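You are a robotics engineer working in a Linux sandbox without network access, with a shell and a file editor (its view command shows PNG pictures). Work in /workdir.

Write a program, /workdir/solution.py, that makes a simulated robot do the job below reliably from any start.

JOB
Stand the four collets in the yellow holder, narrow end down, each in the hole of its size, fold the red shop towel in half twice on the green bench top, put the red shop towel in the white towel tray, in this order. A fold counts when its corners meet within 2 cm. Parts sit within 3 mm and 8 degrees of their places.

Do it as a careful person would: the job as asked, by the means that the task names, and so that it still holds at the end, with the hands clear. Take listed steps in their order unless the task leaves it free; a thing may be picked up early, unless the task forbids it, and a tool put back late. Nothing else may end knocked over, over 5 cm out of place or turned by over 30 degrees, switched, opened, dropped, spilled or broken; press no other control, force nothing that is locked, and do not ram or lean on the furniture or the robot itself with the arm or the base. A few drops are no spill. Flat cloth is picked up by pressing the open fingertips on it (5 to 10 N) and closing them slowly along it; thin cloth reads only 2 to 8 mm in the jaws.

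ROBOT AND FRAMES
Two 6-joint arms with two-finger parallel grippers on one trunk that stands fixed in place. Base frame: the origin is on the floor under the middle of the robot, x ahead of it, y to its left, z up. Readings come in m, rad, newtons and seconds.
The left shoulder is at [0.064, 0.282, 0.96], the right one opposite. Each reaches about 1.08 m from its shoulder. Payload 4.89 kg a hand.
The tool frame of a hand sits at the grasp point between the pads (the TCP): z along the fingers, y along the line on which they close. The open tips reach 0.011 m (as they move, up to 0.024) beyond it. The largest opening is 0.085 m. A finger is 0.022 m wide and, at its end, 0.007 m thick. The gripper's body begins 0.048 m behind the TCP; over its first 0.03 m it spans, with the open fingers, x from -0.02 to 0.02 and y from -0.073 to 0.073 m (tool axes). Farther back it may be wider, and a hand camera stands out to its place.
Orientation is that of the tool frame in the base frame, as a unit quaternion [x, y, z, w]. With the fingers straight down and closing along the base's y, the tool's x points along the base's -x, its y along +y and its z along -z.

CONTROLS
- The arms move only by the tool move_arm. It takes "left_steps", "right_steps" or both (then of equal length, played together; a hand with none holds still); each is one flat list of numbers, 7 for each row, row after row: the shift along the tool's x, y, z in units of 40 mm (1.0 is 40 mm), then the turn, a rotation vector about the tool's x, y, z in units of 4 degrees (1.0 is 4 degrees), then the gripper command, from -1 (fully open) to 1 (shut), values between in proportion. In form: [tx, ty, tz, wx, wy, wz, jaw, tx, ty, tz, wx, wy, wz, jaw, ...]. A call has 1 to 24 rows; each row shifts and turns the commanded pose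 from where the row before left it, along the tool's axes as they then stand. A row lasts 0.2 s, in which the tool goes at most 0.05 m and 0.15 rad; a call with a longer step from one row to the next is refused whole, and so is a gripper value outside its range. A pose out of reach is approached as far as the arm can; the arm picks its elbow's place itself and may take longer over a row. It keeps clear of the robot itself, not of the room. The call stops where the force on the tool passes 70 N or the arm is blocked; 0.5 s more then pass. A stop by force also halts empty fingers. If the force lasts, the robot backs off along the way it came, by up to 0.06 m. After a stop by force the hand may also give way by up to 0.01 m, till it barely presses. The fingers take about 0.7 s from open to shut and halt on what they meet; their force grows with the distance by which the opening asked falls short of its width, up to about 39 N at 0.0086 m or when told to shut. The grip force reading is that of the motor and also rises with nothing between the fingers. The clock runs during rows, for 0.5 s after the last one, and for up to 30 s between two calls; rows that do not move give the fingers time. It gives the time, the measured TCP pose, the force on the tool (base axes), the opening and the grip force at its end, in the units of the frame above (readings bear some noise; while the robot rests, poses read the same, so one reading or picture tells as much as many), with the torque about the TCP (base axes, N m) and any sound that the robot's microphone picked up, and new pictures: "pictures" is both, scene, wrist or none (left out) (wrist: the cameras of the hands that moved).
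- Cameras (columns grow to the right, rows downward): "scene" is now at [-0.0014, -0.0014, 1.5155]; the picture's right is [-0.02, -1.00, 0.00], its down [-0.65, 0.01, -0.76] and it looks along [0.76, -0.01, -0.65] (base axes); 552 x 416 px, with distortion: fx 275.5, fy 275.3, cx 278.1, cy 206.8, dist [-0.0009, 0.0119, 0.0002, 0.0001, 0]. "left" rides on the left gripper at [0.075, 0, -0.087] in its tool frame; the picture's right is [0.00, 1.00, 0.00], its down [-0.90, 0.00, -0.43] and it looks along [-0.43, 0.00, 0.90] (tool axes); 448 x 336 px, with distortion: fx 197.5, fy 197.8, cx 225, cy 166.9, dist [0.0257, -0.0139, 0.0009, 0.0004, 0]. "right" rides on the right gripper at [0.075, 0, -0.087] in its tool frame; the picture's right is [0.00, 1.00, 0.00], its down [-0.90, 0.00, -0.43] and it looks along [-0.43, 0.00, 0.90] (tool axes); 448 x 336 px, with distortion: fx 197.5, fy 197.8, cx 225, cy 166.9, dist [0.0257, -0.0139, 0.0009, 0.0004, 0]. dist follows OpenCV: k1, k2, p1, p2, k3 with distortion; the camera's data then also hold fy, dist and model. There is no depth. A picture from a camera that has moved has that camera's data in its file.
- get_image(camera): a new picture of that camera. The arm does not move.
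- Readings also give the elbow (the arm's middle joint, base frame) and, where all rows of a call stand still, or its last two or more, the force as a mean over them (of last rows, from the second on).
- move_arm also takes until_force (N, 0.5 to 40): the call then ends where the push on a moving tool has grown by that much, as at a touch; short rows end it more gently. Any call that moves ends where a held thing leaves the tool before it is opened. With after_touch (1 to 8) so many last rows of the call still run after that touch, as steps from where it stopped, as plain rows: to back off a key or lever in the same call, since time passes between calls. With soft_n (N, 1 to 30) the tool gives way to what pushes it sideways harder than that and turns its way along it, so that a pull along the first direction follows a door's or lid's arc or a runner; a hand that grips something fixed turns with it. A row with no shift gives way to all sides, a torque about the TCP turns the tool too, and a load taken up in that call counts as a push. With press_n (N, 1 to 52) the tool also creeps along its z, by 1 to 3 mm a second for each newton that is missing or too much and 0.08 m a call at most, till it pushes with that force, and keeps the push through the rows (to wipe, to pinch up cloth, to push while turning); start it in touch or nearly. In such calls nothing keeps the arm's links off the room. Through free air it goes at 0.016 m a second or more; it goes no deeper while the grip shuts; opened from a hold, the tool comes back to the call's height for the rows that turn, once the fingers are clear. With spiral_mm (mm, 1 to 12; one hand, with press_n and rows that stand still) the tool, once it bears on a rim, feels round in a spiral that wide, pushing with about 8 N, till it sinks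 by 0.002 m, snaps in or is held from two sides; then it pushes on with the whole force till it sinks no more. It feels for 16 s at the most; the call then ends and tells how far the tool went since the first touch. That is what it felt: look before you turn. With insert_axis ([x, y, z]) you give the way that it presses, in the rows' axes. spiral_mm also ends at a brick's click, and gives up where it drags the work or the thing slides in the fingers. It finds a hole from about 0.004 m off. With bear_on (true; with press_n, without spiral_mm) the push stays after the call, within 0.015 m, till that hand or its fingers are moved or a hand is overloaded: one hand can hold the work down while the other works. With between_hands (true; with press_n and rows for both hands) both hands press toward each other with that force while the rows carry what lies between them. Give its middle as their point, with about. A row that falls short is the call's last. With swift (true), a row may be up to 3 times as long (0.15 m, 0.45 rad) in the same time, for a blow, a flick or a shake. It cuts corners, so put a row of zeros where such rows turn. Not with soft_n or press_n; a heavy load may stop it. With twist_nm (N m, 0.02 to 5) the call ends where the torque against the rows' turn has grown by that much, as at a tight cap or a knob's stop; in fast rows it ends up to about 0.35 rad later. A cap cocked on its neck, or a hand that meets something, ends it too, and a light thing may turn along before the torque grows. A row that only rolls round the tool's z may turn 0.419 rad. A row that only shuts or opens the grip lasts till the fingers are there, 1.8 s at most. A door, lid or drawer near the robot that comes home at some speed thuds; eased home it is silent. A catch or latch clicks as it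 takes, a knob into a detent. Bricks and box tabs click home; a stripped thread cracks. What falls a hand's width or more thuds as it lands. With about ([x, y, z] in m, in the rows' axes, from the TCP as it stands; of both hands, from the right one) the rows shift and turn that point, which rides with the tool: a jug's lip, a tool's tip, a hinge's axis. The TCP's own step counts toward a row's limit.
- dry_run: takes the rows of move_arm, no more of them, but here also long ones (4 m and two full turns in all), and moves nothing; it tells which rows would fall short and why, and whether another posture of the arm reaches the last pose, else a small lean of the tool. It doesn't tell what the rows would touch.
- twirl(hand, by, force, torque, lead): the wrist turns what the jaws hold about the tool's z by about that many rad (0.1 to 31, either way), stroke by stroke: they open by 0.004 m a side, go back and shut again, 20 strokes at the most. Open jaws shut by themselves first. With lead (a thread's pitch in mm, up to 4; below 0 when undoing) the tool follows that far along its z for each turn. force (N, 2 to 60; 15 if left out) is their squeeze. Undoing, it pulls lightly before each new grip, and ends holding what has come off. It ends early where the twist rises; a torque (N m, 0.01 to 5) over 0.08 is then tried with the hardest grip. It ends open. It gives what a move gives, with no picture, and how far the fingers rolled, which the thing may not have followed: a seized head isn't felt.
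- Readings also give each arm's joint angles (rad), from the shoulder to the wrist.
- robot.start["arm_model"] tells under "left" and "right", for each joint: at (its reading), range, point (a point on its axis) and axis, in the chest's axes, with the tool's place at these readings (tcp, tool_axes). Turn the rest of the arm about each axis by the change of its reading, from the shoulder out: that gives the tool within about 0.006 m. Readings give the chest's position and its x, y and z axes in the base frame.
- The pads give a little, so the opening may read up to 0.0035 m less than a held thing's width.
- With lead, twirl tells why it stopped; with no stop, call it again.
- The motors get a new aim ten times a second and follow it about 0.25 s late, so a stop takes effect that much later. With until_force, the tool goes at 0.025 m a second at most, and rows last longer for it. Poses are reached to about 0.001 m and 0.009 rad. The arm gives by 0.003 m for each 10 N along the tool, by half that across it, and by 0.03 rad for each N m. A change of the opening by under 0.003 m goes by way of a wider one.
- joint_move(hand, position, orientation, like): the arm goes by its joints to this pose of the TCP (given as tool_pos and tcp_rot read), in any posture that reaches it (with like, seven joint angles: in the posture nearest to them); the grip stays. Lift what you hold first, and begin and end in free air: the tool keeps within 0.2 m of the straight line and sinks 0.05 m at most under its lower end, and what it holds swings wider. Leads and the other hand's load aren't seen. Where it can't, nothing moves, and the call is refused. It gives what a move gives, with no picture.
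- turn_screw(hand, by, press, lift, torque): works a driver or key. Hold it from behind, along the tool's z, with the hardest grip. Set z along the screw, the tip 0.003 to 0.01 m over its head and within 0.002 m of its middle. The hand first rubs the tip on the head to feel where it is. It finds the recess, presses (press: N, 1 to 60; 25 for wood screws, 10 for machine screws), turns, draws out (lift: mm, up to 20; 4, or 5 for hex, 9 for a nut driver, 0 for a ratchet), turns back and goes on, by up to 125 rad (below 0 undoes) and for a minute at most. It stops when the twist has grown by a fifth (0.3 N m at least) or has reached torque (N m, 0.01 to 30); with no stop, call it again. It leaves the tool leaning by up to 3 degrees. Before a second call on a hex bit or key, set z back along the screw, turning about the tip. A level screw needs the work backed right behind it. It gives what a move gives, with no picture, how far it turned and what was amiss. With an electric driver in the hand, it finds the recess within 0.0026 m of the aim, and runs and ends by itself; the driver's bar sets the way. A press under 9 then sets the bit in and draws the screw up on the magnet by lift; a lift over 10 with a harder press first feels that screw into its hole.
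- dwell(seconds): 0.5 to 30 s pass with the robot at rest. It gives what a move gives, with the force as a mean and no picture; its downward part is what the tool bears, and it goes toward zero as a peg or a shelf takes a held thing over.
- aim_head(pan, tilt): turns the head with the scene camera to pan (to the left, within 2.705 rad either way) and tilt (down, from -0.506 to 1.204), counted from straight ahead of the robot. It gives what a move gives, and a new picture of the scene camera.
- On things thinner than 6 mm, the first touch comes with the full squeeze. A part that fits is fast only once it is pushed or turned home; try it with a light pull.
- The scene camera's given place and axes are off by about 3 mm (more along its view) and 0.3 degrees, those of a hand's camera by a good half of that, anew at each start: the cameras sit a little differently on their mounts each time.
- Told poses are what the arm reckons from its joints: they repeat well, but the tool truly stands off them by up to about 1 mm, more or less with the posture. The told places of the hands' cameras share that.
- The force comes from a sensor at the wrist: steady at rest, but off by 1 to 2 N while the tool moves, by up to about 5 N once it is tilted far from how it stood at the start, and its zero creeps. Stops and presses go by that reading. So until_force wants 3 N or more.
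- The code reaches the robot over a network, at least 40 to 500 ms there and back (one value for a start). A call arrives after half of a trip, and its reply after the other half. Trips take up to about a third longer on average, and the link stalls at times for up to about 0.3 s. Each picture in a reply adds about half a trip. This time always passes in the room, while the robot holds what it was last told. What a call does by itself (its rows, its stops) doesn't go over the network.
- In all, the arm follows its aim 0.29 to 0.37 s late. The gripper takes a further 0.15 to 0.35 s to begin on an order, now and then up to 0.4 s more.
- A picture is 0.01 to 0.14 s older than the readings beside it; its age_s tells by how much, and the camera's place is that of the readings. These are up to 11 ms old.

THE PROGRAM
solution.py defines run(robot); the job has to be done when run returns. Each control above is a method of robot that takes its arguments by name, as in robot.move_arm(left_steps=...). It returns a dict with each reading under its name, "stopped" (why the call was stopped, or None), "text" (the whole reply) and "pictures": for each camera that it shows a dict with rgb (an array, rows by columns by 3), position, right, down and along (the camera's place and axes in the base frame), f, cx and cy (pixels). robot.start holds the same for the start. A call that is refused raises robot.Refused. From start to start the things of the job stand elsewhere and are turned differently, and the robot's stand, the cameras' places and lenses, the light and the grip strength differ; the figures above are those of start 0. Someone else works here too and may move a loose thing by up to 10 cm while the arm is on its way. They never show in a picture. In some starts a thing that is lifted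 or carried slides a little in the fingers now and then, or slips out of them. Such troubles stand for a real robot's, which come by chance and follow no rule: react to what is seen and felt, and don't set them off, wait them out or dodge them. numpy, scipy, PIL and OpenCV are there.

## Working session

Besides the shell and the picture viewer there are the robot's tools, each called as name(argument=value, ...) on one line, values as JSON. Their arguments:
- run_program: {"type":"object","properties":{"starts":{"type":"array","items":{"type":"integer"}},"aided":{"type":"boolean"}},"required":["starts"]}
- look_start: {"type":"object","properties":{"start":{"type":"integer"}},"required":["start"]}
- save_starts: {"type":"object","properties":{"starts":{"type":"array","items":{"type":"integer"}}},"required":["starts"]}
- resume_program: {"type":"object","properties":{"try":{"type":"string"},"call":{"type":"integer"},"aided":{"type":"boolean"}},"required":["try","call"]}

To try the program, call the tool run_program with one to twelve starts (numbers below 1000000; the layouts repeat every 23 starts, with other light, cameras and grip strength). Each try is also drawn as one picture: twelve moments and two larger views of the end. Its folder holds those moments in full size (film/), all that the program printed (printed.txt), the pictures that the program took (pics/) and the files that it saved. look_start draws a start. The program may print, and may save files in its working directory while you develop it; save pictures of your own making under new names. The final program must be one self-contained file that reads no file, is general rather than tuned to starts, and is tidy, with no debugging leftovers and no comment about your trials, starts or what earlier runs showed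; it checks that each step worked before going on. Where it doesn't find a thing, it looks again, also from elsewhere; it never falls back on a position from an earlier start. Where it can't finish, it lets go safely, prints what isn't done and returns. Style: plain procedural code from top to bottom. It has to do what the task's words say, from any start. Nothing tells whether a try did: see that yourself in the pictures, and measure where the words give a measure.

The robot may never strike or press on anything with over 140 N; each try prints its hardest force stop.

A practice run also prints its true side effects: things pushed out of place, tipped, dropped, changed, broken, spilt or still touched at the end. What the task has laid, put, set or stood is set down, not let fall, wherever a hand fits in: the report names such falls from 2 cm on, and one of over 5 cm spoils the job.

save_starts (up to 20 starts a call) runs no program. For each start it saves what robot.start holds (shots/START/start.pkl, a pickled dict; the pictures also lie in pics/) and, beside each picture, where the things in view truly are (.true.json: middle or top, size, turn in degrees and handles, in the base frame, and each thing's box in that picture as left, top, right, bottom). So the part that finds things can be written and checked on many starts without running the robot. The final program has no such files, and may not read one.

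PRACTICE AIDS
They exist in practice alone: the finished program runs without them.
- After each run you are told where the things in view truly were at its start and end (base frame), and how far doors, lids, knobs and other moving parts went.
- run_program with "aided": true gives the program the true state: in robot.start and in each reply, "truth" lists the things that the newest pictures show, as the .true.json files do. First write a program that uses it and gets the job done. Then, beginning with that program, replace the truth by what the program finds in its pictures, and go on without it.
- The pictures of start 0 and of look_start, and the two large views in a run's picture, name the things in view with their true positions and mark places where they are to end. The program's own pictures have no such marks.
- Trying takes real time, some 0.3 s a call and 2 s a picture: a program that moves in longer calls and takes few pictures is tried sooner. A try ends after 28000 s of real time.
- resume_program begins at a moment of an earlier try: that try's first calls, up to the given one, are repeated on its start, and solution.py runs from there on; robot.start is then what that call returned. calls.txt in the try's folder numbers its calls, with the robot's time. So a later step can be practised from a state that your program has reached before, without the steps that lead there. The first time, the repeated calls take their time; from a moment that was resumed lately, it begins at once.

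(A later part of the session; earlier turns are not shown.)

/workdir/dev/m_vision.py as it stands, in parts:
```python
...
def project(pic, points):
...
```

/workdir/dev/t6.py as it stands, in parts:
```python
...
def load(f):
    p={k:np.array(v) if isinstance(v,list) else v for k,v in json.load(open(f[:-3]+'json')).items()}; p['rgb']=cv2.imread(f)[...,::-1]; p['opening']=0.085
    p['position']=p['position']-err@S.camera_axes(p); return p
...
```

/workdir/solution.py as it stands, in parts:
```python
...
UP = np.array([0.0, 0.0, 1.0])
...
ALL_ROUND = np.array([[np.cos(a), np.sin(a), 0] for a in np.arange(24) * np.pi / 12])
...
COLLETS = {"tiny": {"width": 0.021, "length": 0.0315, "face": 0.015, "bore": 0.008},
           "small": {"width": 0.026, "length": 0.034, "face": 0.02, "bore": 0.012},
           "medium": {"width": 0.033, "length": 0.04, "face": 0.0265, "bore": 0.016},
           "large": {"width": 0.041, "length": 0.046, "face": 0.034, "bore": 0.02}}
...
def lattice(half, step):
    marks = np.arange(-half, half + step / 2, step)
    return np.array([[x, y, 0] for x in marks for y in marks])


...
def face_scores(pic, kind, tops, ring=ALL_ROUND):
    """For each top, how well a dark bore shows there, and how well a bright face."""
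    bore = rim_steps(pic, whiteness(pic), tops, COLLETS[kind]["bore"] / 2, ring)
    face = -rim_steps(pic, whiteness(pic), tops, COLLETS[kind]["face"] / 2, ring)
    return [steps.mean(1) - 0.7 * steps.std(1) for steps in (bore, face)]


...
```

```bash
cd /workdir && cat dev/m_motion.py; cat dev/t6.py; cat dev/dbg.py; cat build.py full.sh ex.sh
```

```text
import itertools

import cv2
import numpy as np
from scipy import ndimage, optimize
from scipy.spatial.transform import Rotation

HANDS = ("left", "right")
SIDE = {"left": 1, "right": -1}
OTHER = {"left": "right", "right": "left"}
OPEN = 0.085
TIP = 0.024
UP = np.array([0.0, 0.0, 1.0])
YAWS = np.radians(np.arange(-150, 151, 15))
ALL_ROUND = np.array([[np.cos(a), np.sin(a), 0] for a in np.arange(24) * np.pi / 12])
DOWNWARD = np.diag([-1.0, 1.0, -1.0])

CELL = 0.0015
CHART_CORNER = np.array([1.25, 0.85])
CHART_SHAPE = (500, 1134)

# One finger's outline in the picture of its hand's camera, in focal lengths from the middle.
FINGER_OPEN = np.array([[-1.3, 0.45], [-0.78, 0.36], [-0.64, 0.33], [-0.45, 0.1], [-0.31, 0.1], [-0.3, 0.3],
                        [-0.42, 0.6], [0, 0.6], [0, 1], [-1.3, 1]])
FINGER_SHUT = np.array([[-1.3, 0.9], [-0.5, 0.4], [-0.3, 0.36], [-0.15, 0.03], [0.04, 0.03], [0.04, 0.3],
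                        [0.04, 0.6], [0, 0.6], [0, 1], [-1.3, 1]])

COLLETS = {"tiny": {"width": 0.021, "length": 0.0315, "face": 0.015, "bore": 0.008},
           "small": {"width": 0.026, "length": 0.034, "face": 0.02, "bore": 0.012},
           "medium": {"width": 0.033, "length": 0.04, "face": 0.0265, "bore": 0.016},
           "large": {"width": 0.041, "length": 0.046, "face": 0.034, "bore": 0.02}}

BENCH_HEIGHT = 0.74
HOLDER_HEIGHT, HOLE_FLOOR = 0.02, 0.006
TRAY_HEIGHT, TRAY_FLOOR, TRAY_HALF = 0.03, 0.004, np.array([0.146, 0.119])

SHORT, LONG = 0.293, 0.402
SIZES = [(LONG, SHORT), (SHORT, LONG / 2), (LONG / 2, SHORT / 2)]
OVERSIZE = {1: (0.016, 0.0128), 2: (0.022, 0.014)}
PLEAT, PLEAT_INSET = 0.046, 0.042
OVERHANG, EDGE_GAP, STROKE, INSET = 0.025, 0.006, 0.009, 0.014
CORNER_BITE, STACK_BITE, LEAD = 0.032, 0.025, 0.054
MOVES = 50

state = {}


class Stuck(Exception):
    """The step in hand cannot be finished."""


# ---------------------------------------------------------------- poses
# A pose is (x, y, z, lean x, lean y, yaw): the place of the shut fingertips, the way and the
# angle by which the fingers point off the plumb line, and the hand's turn about them.

def unit(v):
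    return np.asarray(v, float) / max(np.linalg.norm(v), 1e-9)


def heading(angle):
    return np.array([np.cos(angle), np.sin(angle)])


def bearing(v):
    return float(np.arctan2(v[1], v[0]))


def wrap(angle):
    return (angle + np.pi) % (2 * np.pi) - np.pi


def across(v):
    return np.array([-v[1], v[0]])


def pose(xy, z, lean=(0.0, 0.0), yaw=0.0):
    return np.array([xy[0], xy[1], z, lean[0], lean[1], yaw], float)


def shifted(q, by):
    return q + np.r_[by, np.zeros(6 - len(by))]


def axes(q):
    turn = Rotation.from_rotvec([q[4], -q[3], 0]) * Rotation.from_rotvec([0, 0, q[5]])
    return turn.as_matrix() @ DOWNWARD


def pose_from(tip, rot):
    lean = unit(rot[:2, 2]) * np.arccos(np.clip(-rot[2, 2], -1, 1))
    spin = Rotation.from_rotvec([-lean[1], lean[0], 0]).as_matrix() @ rot @ DOWNWARD
    return pose(tip, tip[2], lean, bearing(spin[:, 0]))


def where(hand):
    rot = Rotation.from_quat(state["reading"][hand + "_tcp_rot"]).as_matrix()
    return pose_from(np.array(state["reading"][hand + "_tool_pos"]) + TIP * rot[:, 2], rot)


def opening(hand):
    return state["reading"][hand + "_grip_width"]


def force(hand):
    return np.array(state["reading"][hand + "_wrist_force"])


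def tip_shortfall(width):
    """How far the open fingertips stay behind the place of the shut ones."""
    return float(np.interp(width, [0, 0.02, 0.04, 0.06, OPEN], [0, 0.0004, 0.002, 0.0055, 0.013]))


def arm_joints(hand, q):
    """Middles of the wrist joints and of the elbow, and what is left of the reach or of the wrist's range."""
    along = axes(q)[:, 2]
    base = np.array([0.06, 0.42 * SIDE[hand], 0.96])
    wrist = q[:3] - (0.242 + TIP) * along
    out = (wrist - base)[:2]
    ahead = heading(bearing(out) + SIDE[hand] * np.arcsin(min(1, 0.134 / np.linalg.norm(out))))
    normal = np.r_[across(ahead), 0]
    knuckle = wrist - 0.1 * unit(np.cross(along, normal))
    cuff = knuckle + SIDE[hand] * 0.134 * normal
    span = np.linalg.norm(cuff - base)
    way = (cuff - base) / span
    foot = min(0.425, (0.425 ** 2 - 0.392 ** 2 + span ** 2) / (2 * span))
    elbow = base + foot * way + np.sqrt(0.425 ** 2 - foot ** 2) * np.cross(way, normal)
    bend = bearing([(cuff - elbow)[:2] @ ahead, (elbow - cuff)[2]]) + bearing([-along[2], along[:2] @ ahead])
    return wrist, knuckle, cuff, elbow, min(0.817 - span, 0.2 * (3.19 - bend))


def reaches(hand, q, margin=0.012):
    return arm_joints(hand, q)[4] > margin


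def arm_balls(hand, q):
    """Balls (x, y, z, radius) that cover the hand, its camera, the forearm and the elbow."""
    rot = axes(q)
    wrist, knuckle, cuff, elbow, _ = arm_joints(hand, q)
    own = np.array([[0, 0, -0.02, 0.025], [0, 0.035, -0.08, 0.035], [0, -0.035, -0.08, 0.035],
                    [0.075, 0, -0.115, 0.035], [0, 0, -0.14, 0.048], [0, 0, -0.2, 0.048],
                    [0, 0, -0.28, 0.055]])
    balls = [np.r_[q[:3] + rot @ b[:3], b[3]] for b in own]
    for a, b, count in ((wrist, knuckle, 2), (knuckle, cuff, 2), (cuff, elbow, 6)):
        balls += [np.r_[a + (b - a) * (k + 1) / count, 0.055] for k in range(count)]
    return np.array(balls + [np.r_[elbow + knuckle - cuff, 0.1]])


def ball_gap(a, b):
    return np.min(np.linalg.norm(a[:, None, :3] - b[None, :, :3], axis=2) - a[:, None, 3] - b[None, :, 3], initial=1)


def gap_between(poses):
    return ball_gap(*(arm_balls(hand, poses[hand]) for hand in HANDS))


def headroom(hand, q):
    """How far the arm, but for its fingers, stays from the bench and from what stands on it."""
    balls = arm_balls(hand, q)[1:]
    off = np.hypot(np.maximum(state["front"] - balls[:, 0], 0), np.maximum(balls[:, 2] - state["bench"], 0))
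    return min(np.min(off - balls[:, 3]), ball_gap(balls, state["obstacles"]))


def finger_room(q, width, others):
    """How far the fingers, opened so wide, stay from the balls given."""
    own = np.array([[x, side * (width / 2 + r - 0.001), -z - tip_shortfall(width), r] for side in (1, -1)
                    for x, z, r in ((0.007, 0.005, 0.005), (0, 0.005, 0.005), (-0.007, 0.005, 0.005),
                                    (0.006, 0.018, 0.006), (-0.006, 0.018, 0.006), (0, 0.042, 0.014))])
    return ball_gap(np.c_[q[:3] + own[:, :3] @ axes(q).T, own[:, 3]], others)


def outward(hand, xy):
    return unit(np.asarray(xy[:2]) - [0.06, 0.3 * SIDE[hand]])


def within_reach(hand, q):
    """The pose with its fingers leant away from the shoulder as far as the reach demands."""
    for part in np.linspace(0, 1, 19):
        leant = pose(q, q[2], (1 - part) * q[3:5] + part * 0.9 * outward(hand, q), q[5])
        if reaches(hand, leant):
            break
    return leant


# ---------------------------------------------------------------- moving

def rows_between(poses, widths):
    rows = []
    for a, b, width in zip(poses, poses[1:], widths):
        ra, rb = axes(a), axes(b)
        shift = ra.T @ ((b[:3] - TIP * rb[:, 2]) - (a[:3] - TIP * ra[:, 2]))
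        turn = Rotation.from_matrix(ra.T @ rb).as_rotvec()
        rows += [*(shift / 0.04), *(turn / np.radians(4)), np.clip(1 - 2 * width / OPEN, -1, 1)]
    return [float(value) for value in rows]


def play(tracks, widths, **options):
    """Runs each hand through its poses, one a row; returns why it stopped, or None."""
    count = len(next(iter(tracks.values())))
    size = int(np.ceil(count / np.ceil(count / 24)))
    last = {hand: where(hand) for hand in tracks}
    for first in range(0, count, size):
        steps = {}
        for hand, track in tracks.items():
            part, jaws = track[first:first + size], widths[hand][first:first + size]
            steps[hand + "_steps"] = rows_between([last[hand], *part], jaws)
            last[hand], state["jaws"][hand] = part[-1], jaws[-1]
        state["reading"] = state["robot"].move_arm(**steps, **options)
        if state["reading"]["stopped"]:
            break
    return state["reading"]["stopped"]


def travel(stations, step=0.045, turn=0.13, width=None, rest=0, **options):
    """Takes the hands named in the stations through them together, on straight lines."""
    last = {hand: where(hand) for hand in stations[0]}
    tracks = {hand: [] for hand in last}
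    for station in stations:
        count = 1
        for hand, q in station.items():
            far = np.linalg.norm((q - last[hand])[:3])
            angle = np.linalg.norm((q - last[hand])[3:5]) + abs(q[5] - last[hand][5])
            count = max(count, int(np.ceil(max(far / step, angle / turn, (far + TIP * angle) / 0.048))))
        for hand, q in station.items():
            tracks[hand] += list(np.linspace(last[hand], q, count + 1)[1:])
            last[hand] = q
    tracks = {hand: track + track[-1:] * rest for hand, track in tracks.items()}
    widths = {hand: [state["jaws"][hand] if width is None else width] * len(tracks[hand]) for hand in tracks}
    return play(tracks, widths, **options)


def go(hand, *poses, **options):
    return travel([{hand: q} for q in poses], **options)


def set_jaws(hands, width, rest=1):
    return travel([{hand: where(hand) for hand in hands}], width=width, rest=rest)


def dwell(seconds):
    state["reading"] = state["robot"].dwell(seconds=seconds)


def squeeze(hands):
    """Shuts the jaws and waits until their force has built up."""
    set_jaws(hands, 0, rest=2)
    for _ in range(3):
        if all(state["reading"][hand + "_grip_force"] > 15 or opening(hand) < 0.0004 for hand in hands):
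            break
        set_jaws(hands, 0)


def camera_axes(pic):
    return np.array([pic["right"], pic["down"], pic["along"]])


def picture(camera):
    """A new picture, with the camera's place put right by the error found for it."""
    pic = dict(state["robot"].get_image(camera=camera)["pictures"][camera], opening=opening(camera))
    pic["position"] = np.array(pic["position"]) - state["camera error"].get(camera, np.zeros(3)) @ camera_axes(pic)
    return pic


def park(hands):
    travel([{hand: pose((0.55, 0.55 * SIDE[hand]), 1.05, yaw=-SIDE[hand] * 1.2) for hand in hands}])
import cv2,glob,numpy as np,json,sys,re,time
sys.path.insert(0,'/workdir'); import solution as S
np.set_printoptions(precision=3,suppress=True)
d='/workdir/runs/054_start57'
L=open(d+'/log.txt').read().split('\n'); cam=[l for l in L if ' camera' in l][0]; n=[float(x) for x in re.findall(r'-?\d\.\d*',cam)]
err=np.array(n[:3]); holes=np.c_[np.array(n[4:]).reshape(4,2),[0.76]*4]
T=[float(l.split()[1]) for l in open(d+'/calls.txt') if 'get_image' in l or 'aim_head' in l]
fs=[f for f in sorted(glob.glob(d+'/pics/*.png')) if '/000_' not in f]
def load(f):
    p={k:np.array(v) if isinstance(v,list) else v for k,v in json.load(open(f[:-3]+'json')).items()}; p['rgb']=cv2.imread(f)[...,::-1]; p['opening']=0.085
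    p['position']=p['position']-err@S.camera_axes(p); return p
for t in (202,266,410,527):
    pics=[load(f) for f,u in zip(fs,T) if u<t-1][-3:]
    for kind,h in (('medium',2),('large',2),('small',2),('small',1),('large',3),('medium',3)):
        t0=time.time(); r=S.fit_cocked(pics,kind,holes[h]); print(t,kind,h,round(float(r[0]),2),*(r[1:] if (kind,h)==('medium',2) else ()),end=' | ')
    print(round(time.time()-t0,1))


import time, json, re, pickle
np.set_printoptions(precision=3, suppress=True, linewidth=200)
def log(*a):
    with open("log.txt","a") as f: print("%.0f"%state["reading"]["time"],*a,file=f)
def note(*a): log(re.sub(r'np.float\d\d|array|[(),]','',re.sub(r'(\.\d{4})\d+',r'\1',' '.join(map(str,a)))))
class Counting:
    def __init__(s,r): s.r=r; s.n=0; s.start=r.start; s.Refused=r.Refused
    def __getattr__(s,k):
        def f(**a):
            s.n+=1; out=getattr(s.r,k)(**a)
            state.setdefault("T",{}).update({x["name"]:x for x in out.get("truth",[])})
            return out
        return f
def begin(robot, saved=None):
    state.update(bench=0.74, tried=[], folds=0, dragged=False, met=set(), collets={}); state["camera error"]={}
    if saved: state.update(pickle.load(open(saved,"rb")))
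    state.update(robot=Counting(robot), reading=robot.start)
    if "left_tool_pos" not in robot.start: dwell(0.5)
    state["jaws"] = {h: (opening(h) if opening(h) > 0.012 else 0) for h in HANDS}
def keep(tag):
    pickle.dump({k:v for k,v in state.items() if k not in ("robot","reading")},open(f"state_{tag}.pkl","wb"))
def true_corners():
    t=state.get("T",{}).get("red shop towel")
    return np.array(t["own_corners"]) if t else np.zeros((4,3))
def mism(C):
    D=np.linalg.norm(C[:,None]-C,axis=2)*1000
    return "d "+" ".join("%.0f"%D[i,j] for i,j in((0,3),(1,2),(0,1),(2,3),(0,2),(1,3)))
def mm(C): return " ".join("%.0f,%.0f,%.0f"%tuple(1000*(c-[0,0,0.74])) for c in C)
CROPS=[]
def snap(tag,*cams,size=1):
    for cam in cams:
        im=np.asarray(picture(cam)["rgb"])[:,:,::-1]
        if size==0: continue
        im=cv2.resize(im[130:250,145:305] if size==1 else im,(240,180),interpolation=cv2.INTER_CUBIC if size==1 else cv2.INTER_AREA)
        cv2.putText(im,"%.0f %s"%(state["reading"]["time"],tag),(2,12),0,0.45,(255,0,255),1); CROPS.append(im)
        c=CROPS+[CROPS[0]*0]*(-len(CROPS)%8)
        cv2.imwrite("crops.png",np.vstack([np.hstack(c[i:i+8]) for i in range(0,len(c),8)]))
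    C=true_corners(); log("   T",tag,mm(C),mism(C))
VIEWS=[0]
def show_view(view,pics):
    C=true_corners(); VIEWS[0]+=1; tag="%02d"%VIEWS[0]
    ims=[chart(p,0.742) for p in pics]
    left=(chart_points(0)[...,1]>state["towel"][1])&ims[0][1]|~ims[1][1]
    im=np.ascontiguousarray(np.where(left[...,None],ims[0][0],ims[1][0]).astype(np.uint8))
    P=lambda xy:tuple(np.round(to_cells(xy)).astype(int).tolist())
    for k in view["corners"]:
        if k["doubt"]<8: cv2.putText(im,"%.1f"%k["doubt"],P(k["tip"]-0.015*k["inward"]+[0,0.015]),0,0.4,(0,0,0),1)
    for k,c in enumerate(C): cv2.circle(im,P(c),2,(0,0,255),-1)
    a=to_cells([1.14,(state["lane"] if abs(state["lane"]-state["towel"][1])<0.15 else state["towel"][1])+0.27]).astype(int)
    cv2.imwrite(f"ov_{tag}.png",im[a[1]:a[1]+380,a[0]:a[0]+360,::-1]); keep(tag)
    log("VIEW",tag,"call",state["robot"].n,"area %.2f"%(view["mask"].sum()*CELL**2/SHORT/LONG),(2000*view["box"]["half"]).round(),mm(C),mism(C))
_play=play
def play(tracks, widths, **o):
    r=_play(tracks, widths, **o)
    off={h:np.linalg.norm((where(h)-t[-1])[:3]) for h,t in tracks.items()}
    if (r and "until_force" not in o) or (not r and max(off.values())>0.006 and "press_n" not in o): note("  !!",r and r[:75],[round(v,3) for v in off.values()],[where(h) for h in tracks],"gap %.3f"%gap_between({h:where(h) for h in HANDS}))
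    return r
def shot(tag):
    snap(tag,"right",size=2)
    pic=picture("left"); q=where("right"); u,v=project(pic,(np.r_[state["tray"]["middle"],0.74]+q[:3])/2).astype(int)
    u=np.clip(u,100,448-100); v=np.clip(v,75,336-75)
    im=cv2.resize(np.asarray(pic["rgb"])[v-75:v+75,u-100:u+100,::-1][::-1,::-1],(240,180),interpolation=cv2.INTER_CUBIC); CROPS.append(im)
    c=CROPS+[CROPS[0]*0]*(-len(CROPS)%8)
    cv2.imwrite("crops.png",np.vstack([np.hstack(c[i:i+8]) for i in range(0,len(c),8)]))
import ast,re,sys
src="".join(open(f"/workdir/dev/m_{n}.py").read()+"\n\n" for n in "motion vision parts survey collets outline cloth run".split())
lines=src.split("\n"); drop=set()
DBG={"note","snap","shot","show_view"}
isdbg=lambda n:isinstance(n,ast.Expr) and isinstance(n.value,ast.Call) and getattr(n.value.func,"id",None) in DBG
for n in ast.walk(ast.parse(src)):
    if isdbg(n) or (isinstance(n,ast.If) and all(map(isdbg,n.body)) and not n.orelse): drop|=set(range(n.lineno-1,n.end_lineno))
out="\n".join(l for i,l in enumerate(lines) if i not in drop and "# DEBUG" not in l)
out=re.sub(r"\n{4,}","\n\n\n",out).strip()+"\n"
compile(out,"s","exec"); open("/workdir/solution.py","w").write(out)
print(len(out.split("\n")),"lines; long:",[i+1 for i,l in enumerate(out.split("\n")) if len(l)>120])
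echo "VARIANTS=$1" > /workdir/dev/par.py; sh /workdir/mk.sh par.py m_run.py e21.py
# ex.sh exp.py 'python lines'
echo "$2" > /workdir/dev/par.py; sh /workdir/mk.sh par.py $1
```

```bash
cd /workdir && grep -n -v "^[0-9]*    T \|VIEW" runs/054_start57/log.txt | cut -c1-210 | sed -n 1,110p; cat mk.sh; cat dev/e21.py
```

```text
1:0 X var 0
2:17 touch [ 0.76   0.139  0.741 -0.001  0.004 -1.578] [-0.3  0.1  1. ]
3:39 camera [-0.    -0.003  0.   ] 0.0001 [0.723 0.25  0.769 0.25  0.821 0.25  0.876 0.25 ]
4:51 camera [-0.005  0.     0.002] 0.0004 [ 0.78   0.235  0.861  0.319  0.239 -2.199]
5:64 tray [[ 0.92 -0.45] [ 0.916 -0.459]]
6:67 lane -0.0063 0.6095 0.7409
7:70 pick tiny [0.667 0.4   0.757] 0.0 0.0 0.0 0.0078 0.0071
8:75  bore tiny 1.1340 [0.001 0.    0.   ] 0.0
9:78  bore tiny 1.1526 [0.001 0.    0.   ] 0.0
10:84  grip 0.0207 23.5 [-0.1 -0.1  0.7]
11:91  down [ 0.     0.    -0.001  0.    -0.002  0.004] [0.1 0.1 0.7] 0.0207
12:96  bore tiny 1.0657 [0.    0.001 0.   ] 0.0
13:96 pick small [0.801 0.317 0.758] 0.1570 -1.5707 0.0 0.0085 0.009
14:101  bore small 0.8112 [ 0.001 -0.     0.   ] 0.0
15:104  bore small 1.1451 [ 0. -0.  0.] 0.0
16:110  grip 0.0255 24.0 [0.6 0.6 0.4]
17:118  down [0.    0.    0.    0.006 0.    0.004] [0.  0.4 0.7] 0.0252
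18:123  bore small 0.9881 [-0.     0.001  0.   ] 0.0
19:123 pick medium [0.836 0.376 0.761] 0.0 0.0 0.0 0.01 0.013
20:126  bore medium 0.9026 [0.001 0.001 0.   ] 0.0
21:128  bore medium 0.9282 [0. 0. 0.] 0.0
22:135  grip 0.0329 23.4 [0.3 0.2 0.9]
23:140  down [-0.     0.     0.023  0.     0.    -0.004] [0.  0.2 1.5] 0.0314
24:157  spiral [ 0.003 -0.001  0.013  0.006 -0.004 -0.01 ] [-1.9  3.8  5.7]
25:163  bore medium -0.0737 [ 0.    -0.001  0.   ] 0.625
26:182  bore medium 0.0251 [-0.004  0.007  0.   ] 0.0
27:182  bore medium 0.0638 [ 0.017 -0.024  0.   ] 0.0
28:182  bore medium 0.0193 [ 0.015 -0.003  0.   ] 0.0
29:182  fit medium -0.0683 {'medium': -0.0683 [0.799 0.068 0.755] [-0.204 -0.404 -0.892]}
30:202  bore medium 0.0426 [0.026 0.017 0.   ] 0.75
31:202  bore medium 0.3008 [-0.01   0.003  0.   ] 0.25
32:202  bore medium 0.0659 [ 0.011 -0.007  0.   ] 0.8333
33:202  fit medium 0.1200 {'medium': 0.1200 [0.81  0.243 0.765] [ 0.221 -0.867 -0.446]}
34:222  bore medium 0.0778 [-0.015  0.024  0.   ] 0.8333
35:222  bore medium 0.0152 [0.011 0.002 0.   ] 0.8333
36:222  bore medium 0.0418 [-0.015  0.001  0.   ] 1.0
37:222  fit medium -0.0030 {'medium': -0.0030 [0.767 0.245 0.757] [-0.075 -0.397 -0.915]}
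38:245  bore medium 0.0277 [-0.002  0.004  0.   ] 0.0
39:245  bore medium 0.0160 [-0.009  0.002  0.   ] 0.0
40:245  bore medium 0.0269 [0.02 0.01 0.  ] 0.0
41:245  fit medium -0.0395 {'medium': -0.0395 [ 0.911 -0.055  0.759] [-0.289  0.059 -0.956]}
42:266  bore medium 0.0718 [-0.024  0.014  0.   ] 1.0
43:266  bore medium 0.2330 [-0.008 -0.005  0.   ] 0.1666
44:266  bore medium 0.0591 [ 0.018 -0.01   0.   ] 1.0
45:266  fit medium 0.1955 {'medium': 0.1955 [0.813 0.247 0.762] [-0.539  0.749 -0.385]}
46:266 right medium [0.813 0.247 0.762] [-0.539  0.749 -0.385] 9.3414 -0.9475 -2.0661 0.01 0.013 [0.787 0.448 0.744 0.034 0.    0.   ]
47:298  bore medium 0.0466 [-0.005 -0.008  0.   ] 0.75
48:298  bore medium 0.0344 [0.01  0.024 0.   ] 0.5833
49:298  bore medium 0.0236 [-0.026 -0.004  0.   ] 0.875
50:298  fit medium -0.0588 {'medium': -0.0588 [0.877 0.251 0.765] [-0.251 -0.395 -0.884]}
51:318  bore medium 0.0250 [-0.023  0.007  0.   ] 0.0
52:318  bore medium 0.0481 [ 0.015 -0.025  0.   ] 0.0
53:318  bore medium 0.0190 [ 0.016 -0.003  0.   ] 0.0
54:318  fit medium -0.0693 {'medium': -0.0693 [0.796 0.061 0.76 ] [-0.052 -0.426 -0.903]}
55:338  bore medium 0.0415 [0.019 0.01  0.   ] 0.6666
56:338  bore medium 0.2664 [-0.011  0.002  0.   ] 0.25
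57:338  bore medium 0.0683 [ 0.017 -0.002  0.   ] 1.0
58:338  fit medium 0.1858 {'medium': 0.1858 [0.813 0.247 0.764] [-0.603  0.711 -0.36 ]}
59:338 right medium [0.813 0.247 0.764] [-0.603  0.711 -0.36 ] 9.2393 -0.8672 -1.9394 0.01 0.013 [0.789 0.448 0.744 0.161 0.    0.   ]
60:370  bore medium 0.0351 [0.021 0.009 0.   ] 0.7083
61:370  bore medium 0.2857 [-0.01   0.003  0.   ] 0.0833
62:370  bore medium 0.0566 [ 0.012 -0.004  0.   ] 0.8333
63:370  fit medium 0.1716 {'medium': 0.1716 [0.813 0.247 0.764] [-0.567  0.747 -0.347]}
64:390  bore medium 0.0242 [-0.005  0.007  0.   ] 0.0
65:390  bore medium 0.0578 [ 0.015 -0.025  0.   ] 0.0
66:390  bore medium 0.0155 [ 0.014 -0.008  0.   ] 0.0
67:390  fit medium -0.0698 {'medium': -0.0698 [0.799 0.064 0.763] [-0.213 -0.392 -0.895]}
68:410  bore medium 0.0469 [-0.016 -0.009  0.   ] 0.7083
69:410  bore medium 0.0247 [0.026 0.004 0.   ] 0.625
70:410  bore medium 0.0323 [-0.024 -0.008  0.   ] 0.7916
71:410  fit medium 0.0638 {'medium': 0.0638 [0.819 0.251 0.773] [ 0.003 -0.015 -1.   ]}
72:433  bore medium 0.0261 [-0.004  0.004  0.   ] 0.0
73:433  bore medium 0.0180 [-0.009  0.001  0.   ] 0.0
74:433  bore medium 0.0275 [-0.002 -0.004  0.   ] 0.0
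75:433  fit medium -0.0455 {'medium': -0.0455 [ 0.913 -0.063  0.752] [-0.208  0.279 -0.938]}
76:454  bore medium 0.0641 [-0.024  0.01   0.   ] 0.8333
77:454  bore medium 0.2215 [-0.008 -0.006  0.   ] 0.25
78:454  bore medium 0.0680 [ 0.014 -0.013  0.   ] 0.8333
79:454  fit medium 0.2110 {'medium': 0.2110 [0.813 0.247 0.762] [-0.599  0.711 -0.368]}
80:454 right medium [0.813 0.247 0.762] [-0.599  0.711 -0.368] 9.1680 -0.8707 -2.0471 0.01 0.013 [0.788 0.448 0.744 0.053 0.    0.   ]
81:487  bore medium 0.0358 [ 0.006 -0.012  0.   ] 0.4583
82:487  bore medium 0.0405 [0.007 0.024 0.   ] 0.7083
83:487  bore medium 0.0151 [-0.025 -0.002  0.   ] 0.9166
84:487  fit medium -0.0601 {'medium': -0.0601 [0.878 0.251 0.763] [-0.282 -0.362 -0.889]}
85:507  bore medium 0.0257 [-0.016  0.007  0.   ] 0.0
86:507  bore medium 0.0611 [ 0.016 -0.025  0.   ] 0.0
87:507  bore medium 0.0193 [ 0.015 -0.004  0.   ] 0.0
88:507  fit medium -0.0701 {'medium': -0.0701 [0.792 0.071 0.753] [-0.392 -0.259 -0.883]}
89:527  bore medium 0.0408 [0.017 0.008 0.   ] 0.6666
90:527  bore medium 0.2481 [-0.011  0.003  0.   ] 0.125
91:527  bore medium 0.0613 [ 0.021 -0.001  0.   ] 1.0
92:527  fit medium 0.1827 {'medium': 0.1827 [0.813 0.246 0.763] [-0.624  0.689 -0.369]}
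93:527 right medium [0.813 0.246 0.763] [-0.624  0.689 -0.369] 8.9728 -0.8347 -1.9491 0.01 0.013 [0.789 0.448 0.744 0.151 0.    0.   ]
94:543  grip 0.0329 23.5 [0.2 6.9 6.5]
95:558 pick medium [0.81  0.453 0.761] 0.0 0.0 0.0 0.01 0.013
96:563  bore medium 0.9564 [0.001 0.    0.   ] 0.0
97:566  bore medium 0.9767 [0.001 0.    0.   ] 0.0
98:572  grip 0.0318 23.3 [ 0.2 -0.6  0.3]
99:580  down [ 0.     0.    -0.001  0.004  0.002  0.   ] [0.2 0.2 1.1] 0.0318
100:585  bore medium 0.8576 [-0.     0.001  0.   ] 0.0
101:585 pick large [0.909 0.329 0.764] 0.0785 0.7853 0.0 0.0115 0.013
102:588  bore large 0.7528 [0.    0.002 0.   ] 0.0
103:590  bore large 0.7191 [0. 0. 0.] 0.0
104:597  grip 0.0392 23.7 [ 0.2 -0.2  0.2]
105:603  down [ 0.001 -0.    -0.     0.002 -0.004 -0.002] [ 0.6  0.3 -2. ] 0.0392
106:608  bore large 0.8513 [-0.  0.  0.] 0.0
107:612  bore tiny 1.0966 [-0.001  0.     0.   ] 0.0
108:612  bore small 0.8005 [-0.001  0.     0.   ] 0.0
109:612  bore medium 0.7830 [-0.    -0.001  0.   ] 0.0
110:612  bore large 0.9542 [-0.001 -0.001  0.   ] 0.0
cd /workdir/dev; cat m_motion.py m_vision.py m_parts.py m_survey.py m_collets.py m_outline.py m_cloth.py dbg.py "$@" > ../solution.py; python3 -m py_compile ../solution.py
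_begin=begin
def begin(robot):
    _begin(robot); k=int(round(robot.start["left_tool_pos"][0]*1e4))%len(VARIANTS); globals().update(VARIANTS[k]); log("X var",k)
```

```bash
cd /workdir && cat > dev/t7.py <<'E'
exec(open('/workdir/dev/t6.py').read().split('for t in')[0])
rows=[]
for t in (202,266,410,527):
    pics=[load(f) for f,u in zip(fs,T) if u<t-1][-3:]
    r=[]
    for p in pics:
        u,v=S.project(p,holes[2]).astype(int)
        im=np.pad(p['rgb'],((60,60),(60,60),(0,0)))[v:v+120,u:u+120,::-1]
        r.append(cv2.resize(im,(240,240),interpolation=cv2.INTER_CUBIC))
    rows.append(np.hstack(r))
cv2.imwrite('/workdir/v/a.png',np.vstack([np.hstack(rows[:2]),np.hstack(rows[2:])]))
E
python3 dev/t7.py
```

```text
(no output)
```

View /workdir/v/a.png

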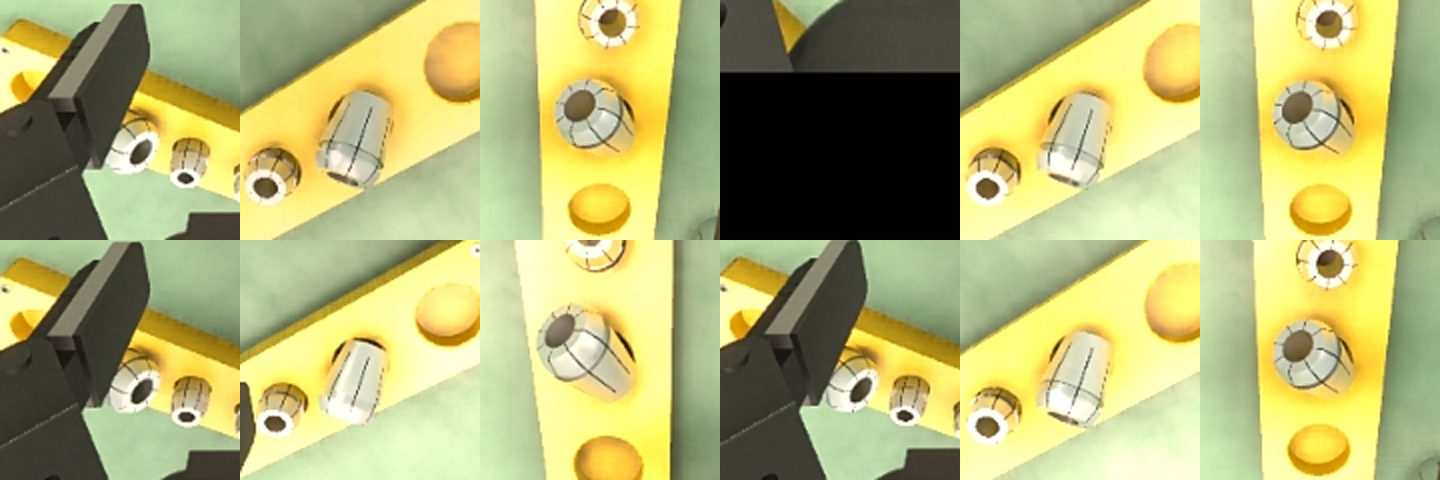

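```bash
cd /workdir && grep -n "get_image" runs/054_start57/calls.txt | awk '{print $2}' | tr '\n' ' ' | cut -c1-900; echo; sed -i 's/if u<t-1\]/if u<t+0.9]/' dev/t6.py dev/t7.py && python3 dev/t6.py; python3 dev/t7.py
```

```text
8.8 26.1 28.6 36.8 39.3 51.3 56.5 64.2 70.5 75.3 78.2 96.8 101.3 104.2 123.7 126.5 128.7 163.2 168.8 172.2 177.3 182.4 192.3 197.6 202.6 212.6 217.6 222.6 232.0 235.3 240.4 245.5 255.9 260.9 265.9 285.7 288.6 293.6 298.5 308.5 313.5 318.6 328.5 333.5 338.6 357.1 360.1 365.1 370.1 380.2 385.2 390.3 400.5 405.6 410.6 420.0 423.5 428.6 433.7 444.2 449.2 454.3 474.3 477.3 482.4 487.4 497.4 502.5 507.5 517.6 522.6 527.7 558.8 563.7 566.0 585.4 587.9 590.2 607.9 612.3 616.2 616.6 624.1 638.3 638.8 646.7 673.3 713.4 713.9 719.9 720.5 739.2 739.7 744.5 745.1 774.3 774.8 793.4 794.0 794.6 795.2 799.7 800.3 802.7 803.3 808.6 809.2 812.0 812.5 815.9 816.4 833.0 833.6 836.8 837.3 854.0 854.5 857.9 858.5 884.9 885.4 892.9 893.5 894.1 894.7 898.1 898.7 900.8 901.4 911.2 911.7 914.6 915.1 918.4 919.0 935.0 935.5 938.8 939.4 955.3 955.9 959.1 959.7 994.8 1013.0 1013.6 1019.1 1033.5 1039.0 1047.2 1053.5 

202 medium 2 0.16 [0.813 0.246 0.767] [-0.417 -0.417  0.808] | 202 large 2 0.01 | 202 small 2 0.16 | 202 small 1 0.35 | 202 large 3 -0.0 | 202 medium 3 0.0 | 0.4
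266 medium 2 0.14 [0.813 0.246 0.767] [-0.417 -0.417  0.808] | 266 large 2 0.02 | 266 small 2 0.14 | 266 small 1 0.37 | 266 large 3 -0.0 | 266 medium 3 0.01 | 0.3
410 medium 2 0.04 [0.813 0.246 0.768] [-0.417 -0.417  0.808] | 410 large 2 0.0 | 410 small 2 0.04 | 410 small 1 0.4 | 410 large 3 -0.0 | 410 medium 3 -0.0 | 0.3
527 medium 2 0.13 [0.813 0.246 0.767] [-0.417 -0.417  0.808] | 527 large 2 0.02 | 527 small 2 0.12 | 527 small 1 0.25 | 527 large 3 0.0 | 527 medium 3 0.01 | 0.3
```

View /workdir/v/a.png

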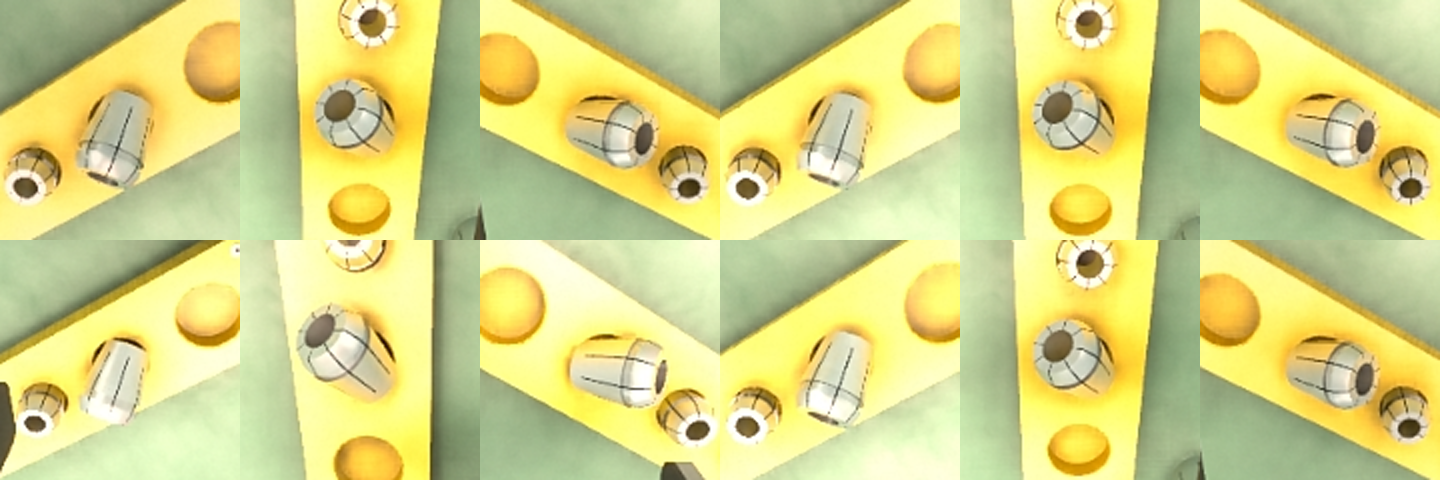

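```bash
cd /workdir && cat > dev/t8.py <<'E'
exec(open('/workdir/dev/t6.py').read().split('for t in')[0])
from solution import *
def fit_cocked(pics, kind, hole):
    length, fits = COLLETS[kind]["length"], []
    grid = np.vstack([lattice(0.004, 0.001) + (length - depth) * UP for depth in np.arange(0.002, 0.02, 0.002)])
    for tilt, turn in itertools.product((0.35, 0.5, 0.65, 0.8), np.arange(24) * np.pi / 12):
        rot = Rotation.from_euler("yz", [tilt, turn]).as_matrix()
        tops = hole + grid @ rot.T
        sc = np.array([face_scores(pic, kind, tops, ALL_ROUND @ rot.T)[0] for pic in pics])
        scores = np.median(sc, 0)
        k=np.argmax(scores)
        fits.append((scores.max(), tops[k] - length / 2 * rot[:, 2], rot[:, 2], grid[k], sc[:,k]))
    return max(fits, key=lambda fit: fit[0])
for t in (202,266,338,370,410,454,527):
    pics=[load(f) for f,u in zip(fs,T) if u<t+0.9][-3:]
    for kind,h in (('medium',2),('large',2),('small',2),('small',1),('large',3),('medium',3),('tiny',3)):
        t0=time.time(); r=fit_cocked(pics,kind,holes[h]); print(kind,h,round(float(r[0]),2),*(r[1:] if (kind,h)==('medium',2) else ()),end=' | ')
    print(round(time.time()-t0,1))
E
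python3 dev/t8.py
```

```text
medium 2 0.25 [0.816 0.245 0.77 ] [-0.621 -0.359  0.697] [-0.002  0.002  0.032] [0.01  0.42  0.249] | large 2 0.04 | small 2 0.22 | small 1 0.41 | large 3 0.01 | medium 3 0.03 | tiny 3 0.3 | 0.8
medium 2 0.23 [0.816 0.245 0.773] [-0.621 -0.359  0.697] [-0.004  0.002  0.034] [0.048 0.433 0.233] | large 2 0.04 | small 2 0.22 | small 1 0.48 | large 3 0.01 | medium 3 0.04 | tiny 3 0.31 | 0.8
medium 2 0.27 [0.816 0.244 0.773] [-0.621 -0.359  0.697] [-0.004  0.003  0.034] [0.046 0.285 0.274] | large 2 0.04 | small 2 0.17 | small 1 0.49 | large 3 0.0 | medium 3 0.04 | tiny 3 0.32 | 0.8
medium 2 0.29 [0.816 0.245 0.773] [-0.621 -0.359  0.697] [-0.004  0.002  0.034] [0.039 0.34  0.289] | large 2 0.03 | small 2 0.19 | small 1 0.42 | large 3 0.0 | medium 3 0.04 | tiny 3 0.33 | 0.8
medium 2 0.1 [0.816 0.246 0.771] [-0.621 -0.359  0.697] [-0.003  0.001  0.032] [-0.082  0.121  0.104] | large 2 0.03 | small 2 0.09 | small 1 0.42 | large 3 0.0 | medium 3 0.04 | tiny 3 0.34 | 0.8
medium 2 0.24 [0.816 0.245 0.77 ] [-0.621 -0.359  0.697] [-0.002  0.002  0.032] [-0.001  0.39   0.24 ] | large 2 0.03 | small 2 0.17 | small 1 0.41 | large 3 0.01 | medium 3 0.05 | tiny 3 0.31 | 0.8
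medium 2 0.21 [0.815 0.246 0.77 ] [-0.621 -0.359  0.697] [-0.002  0.001  0.032] [0.052 0.215 0.261] | large 2 0.03 | small 2 0.2 | small 1 0.43 | large 3 0.01 | medium 3 0.05 | tiny 3 0.33 | 0.8
```

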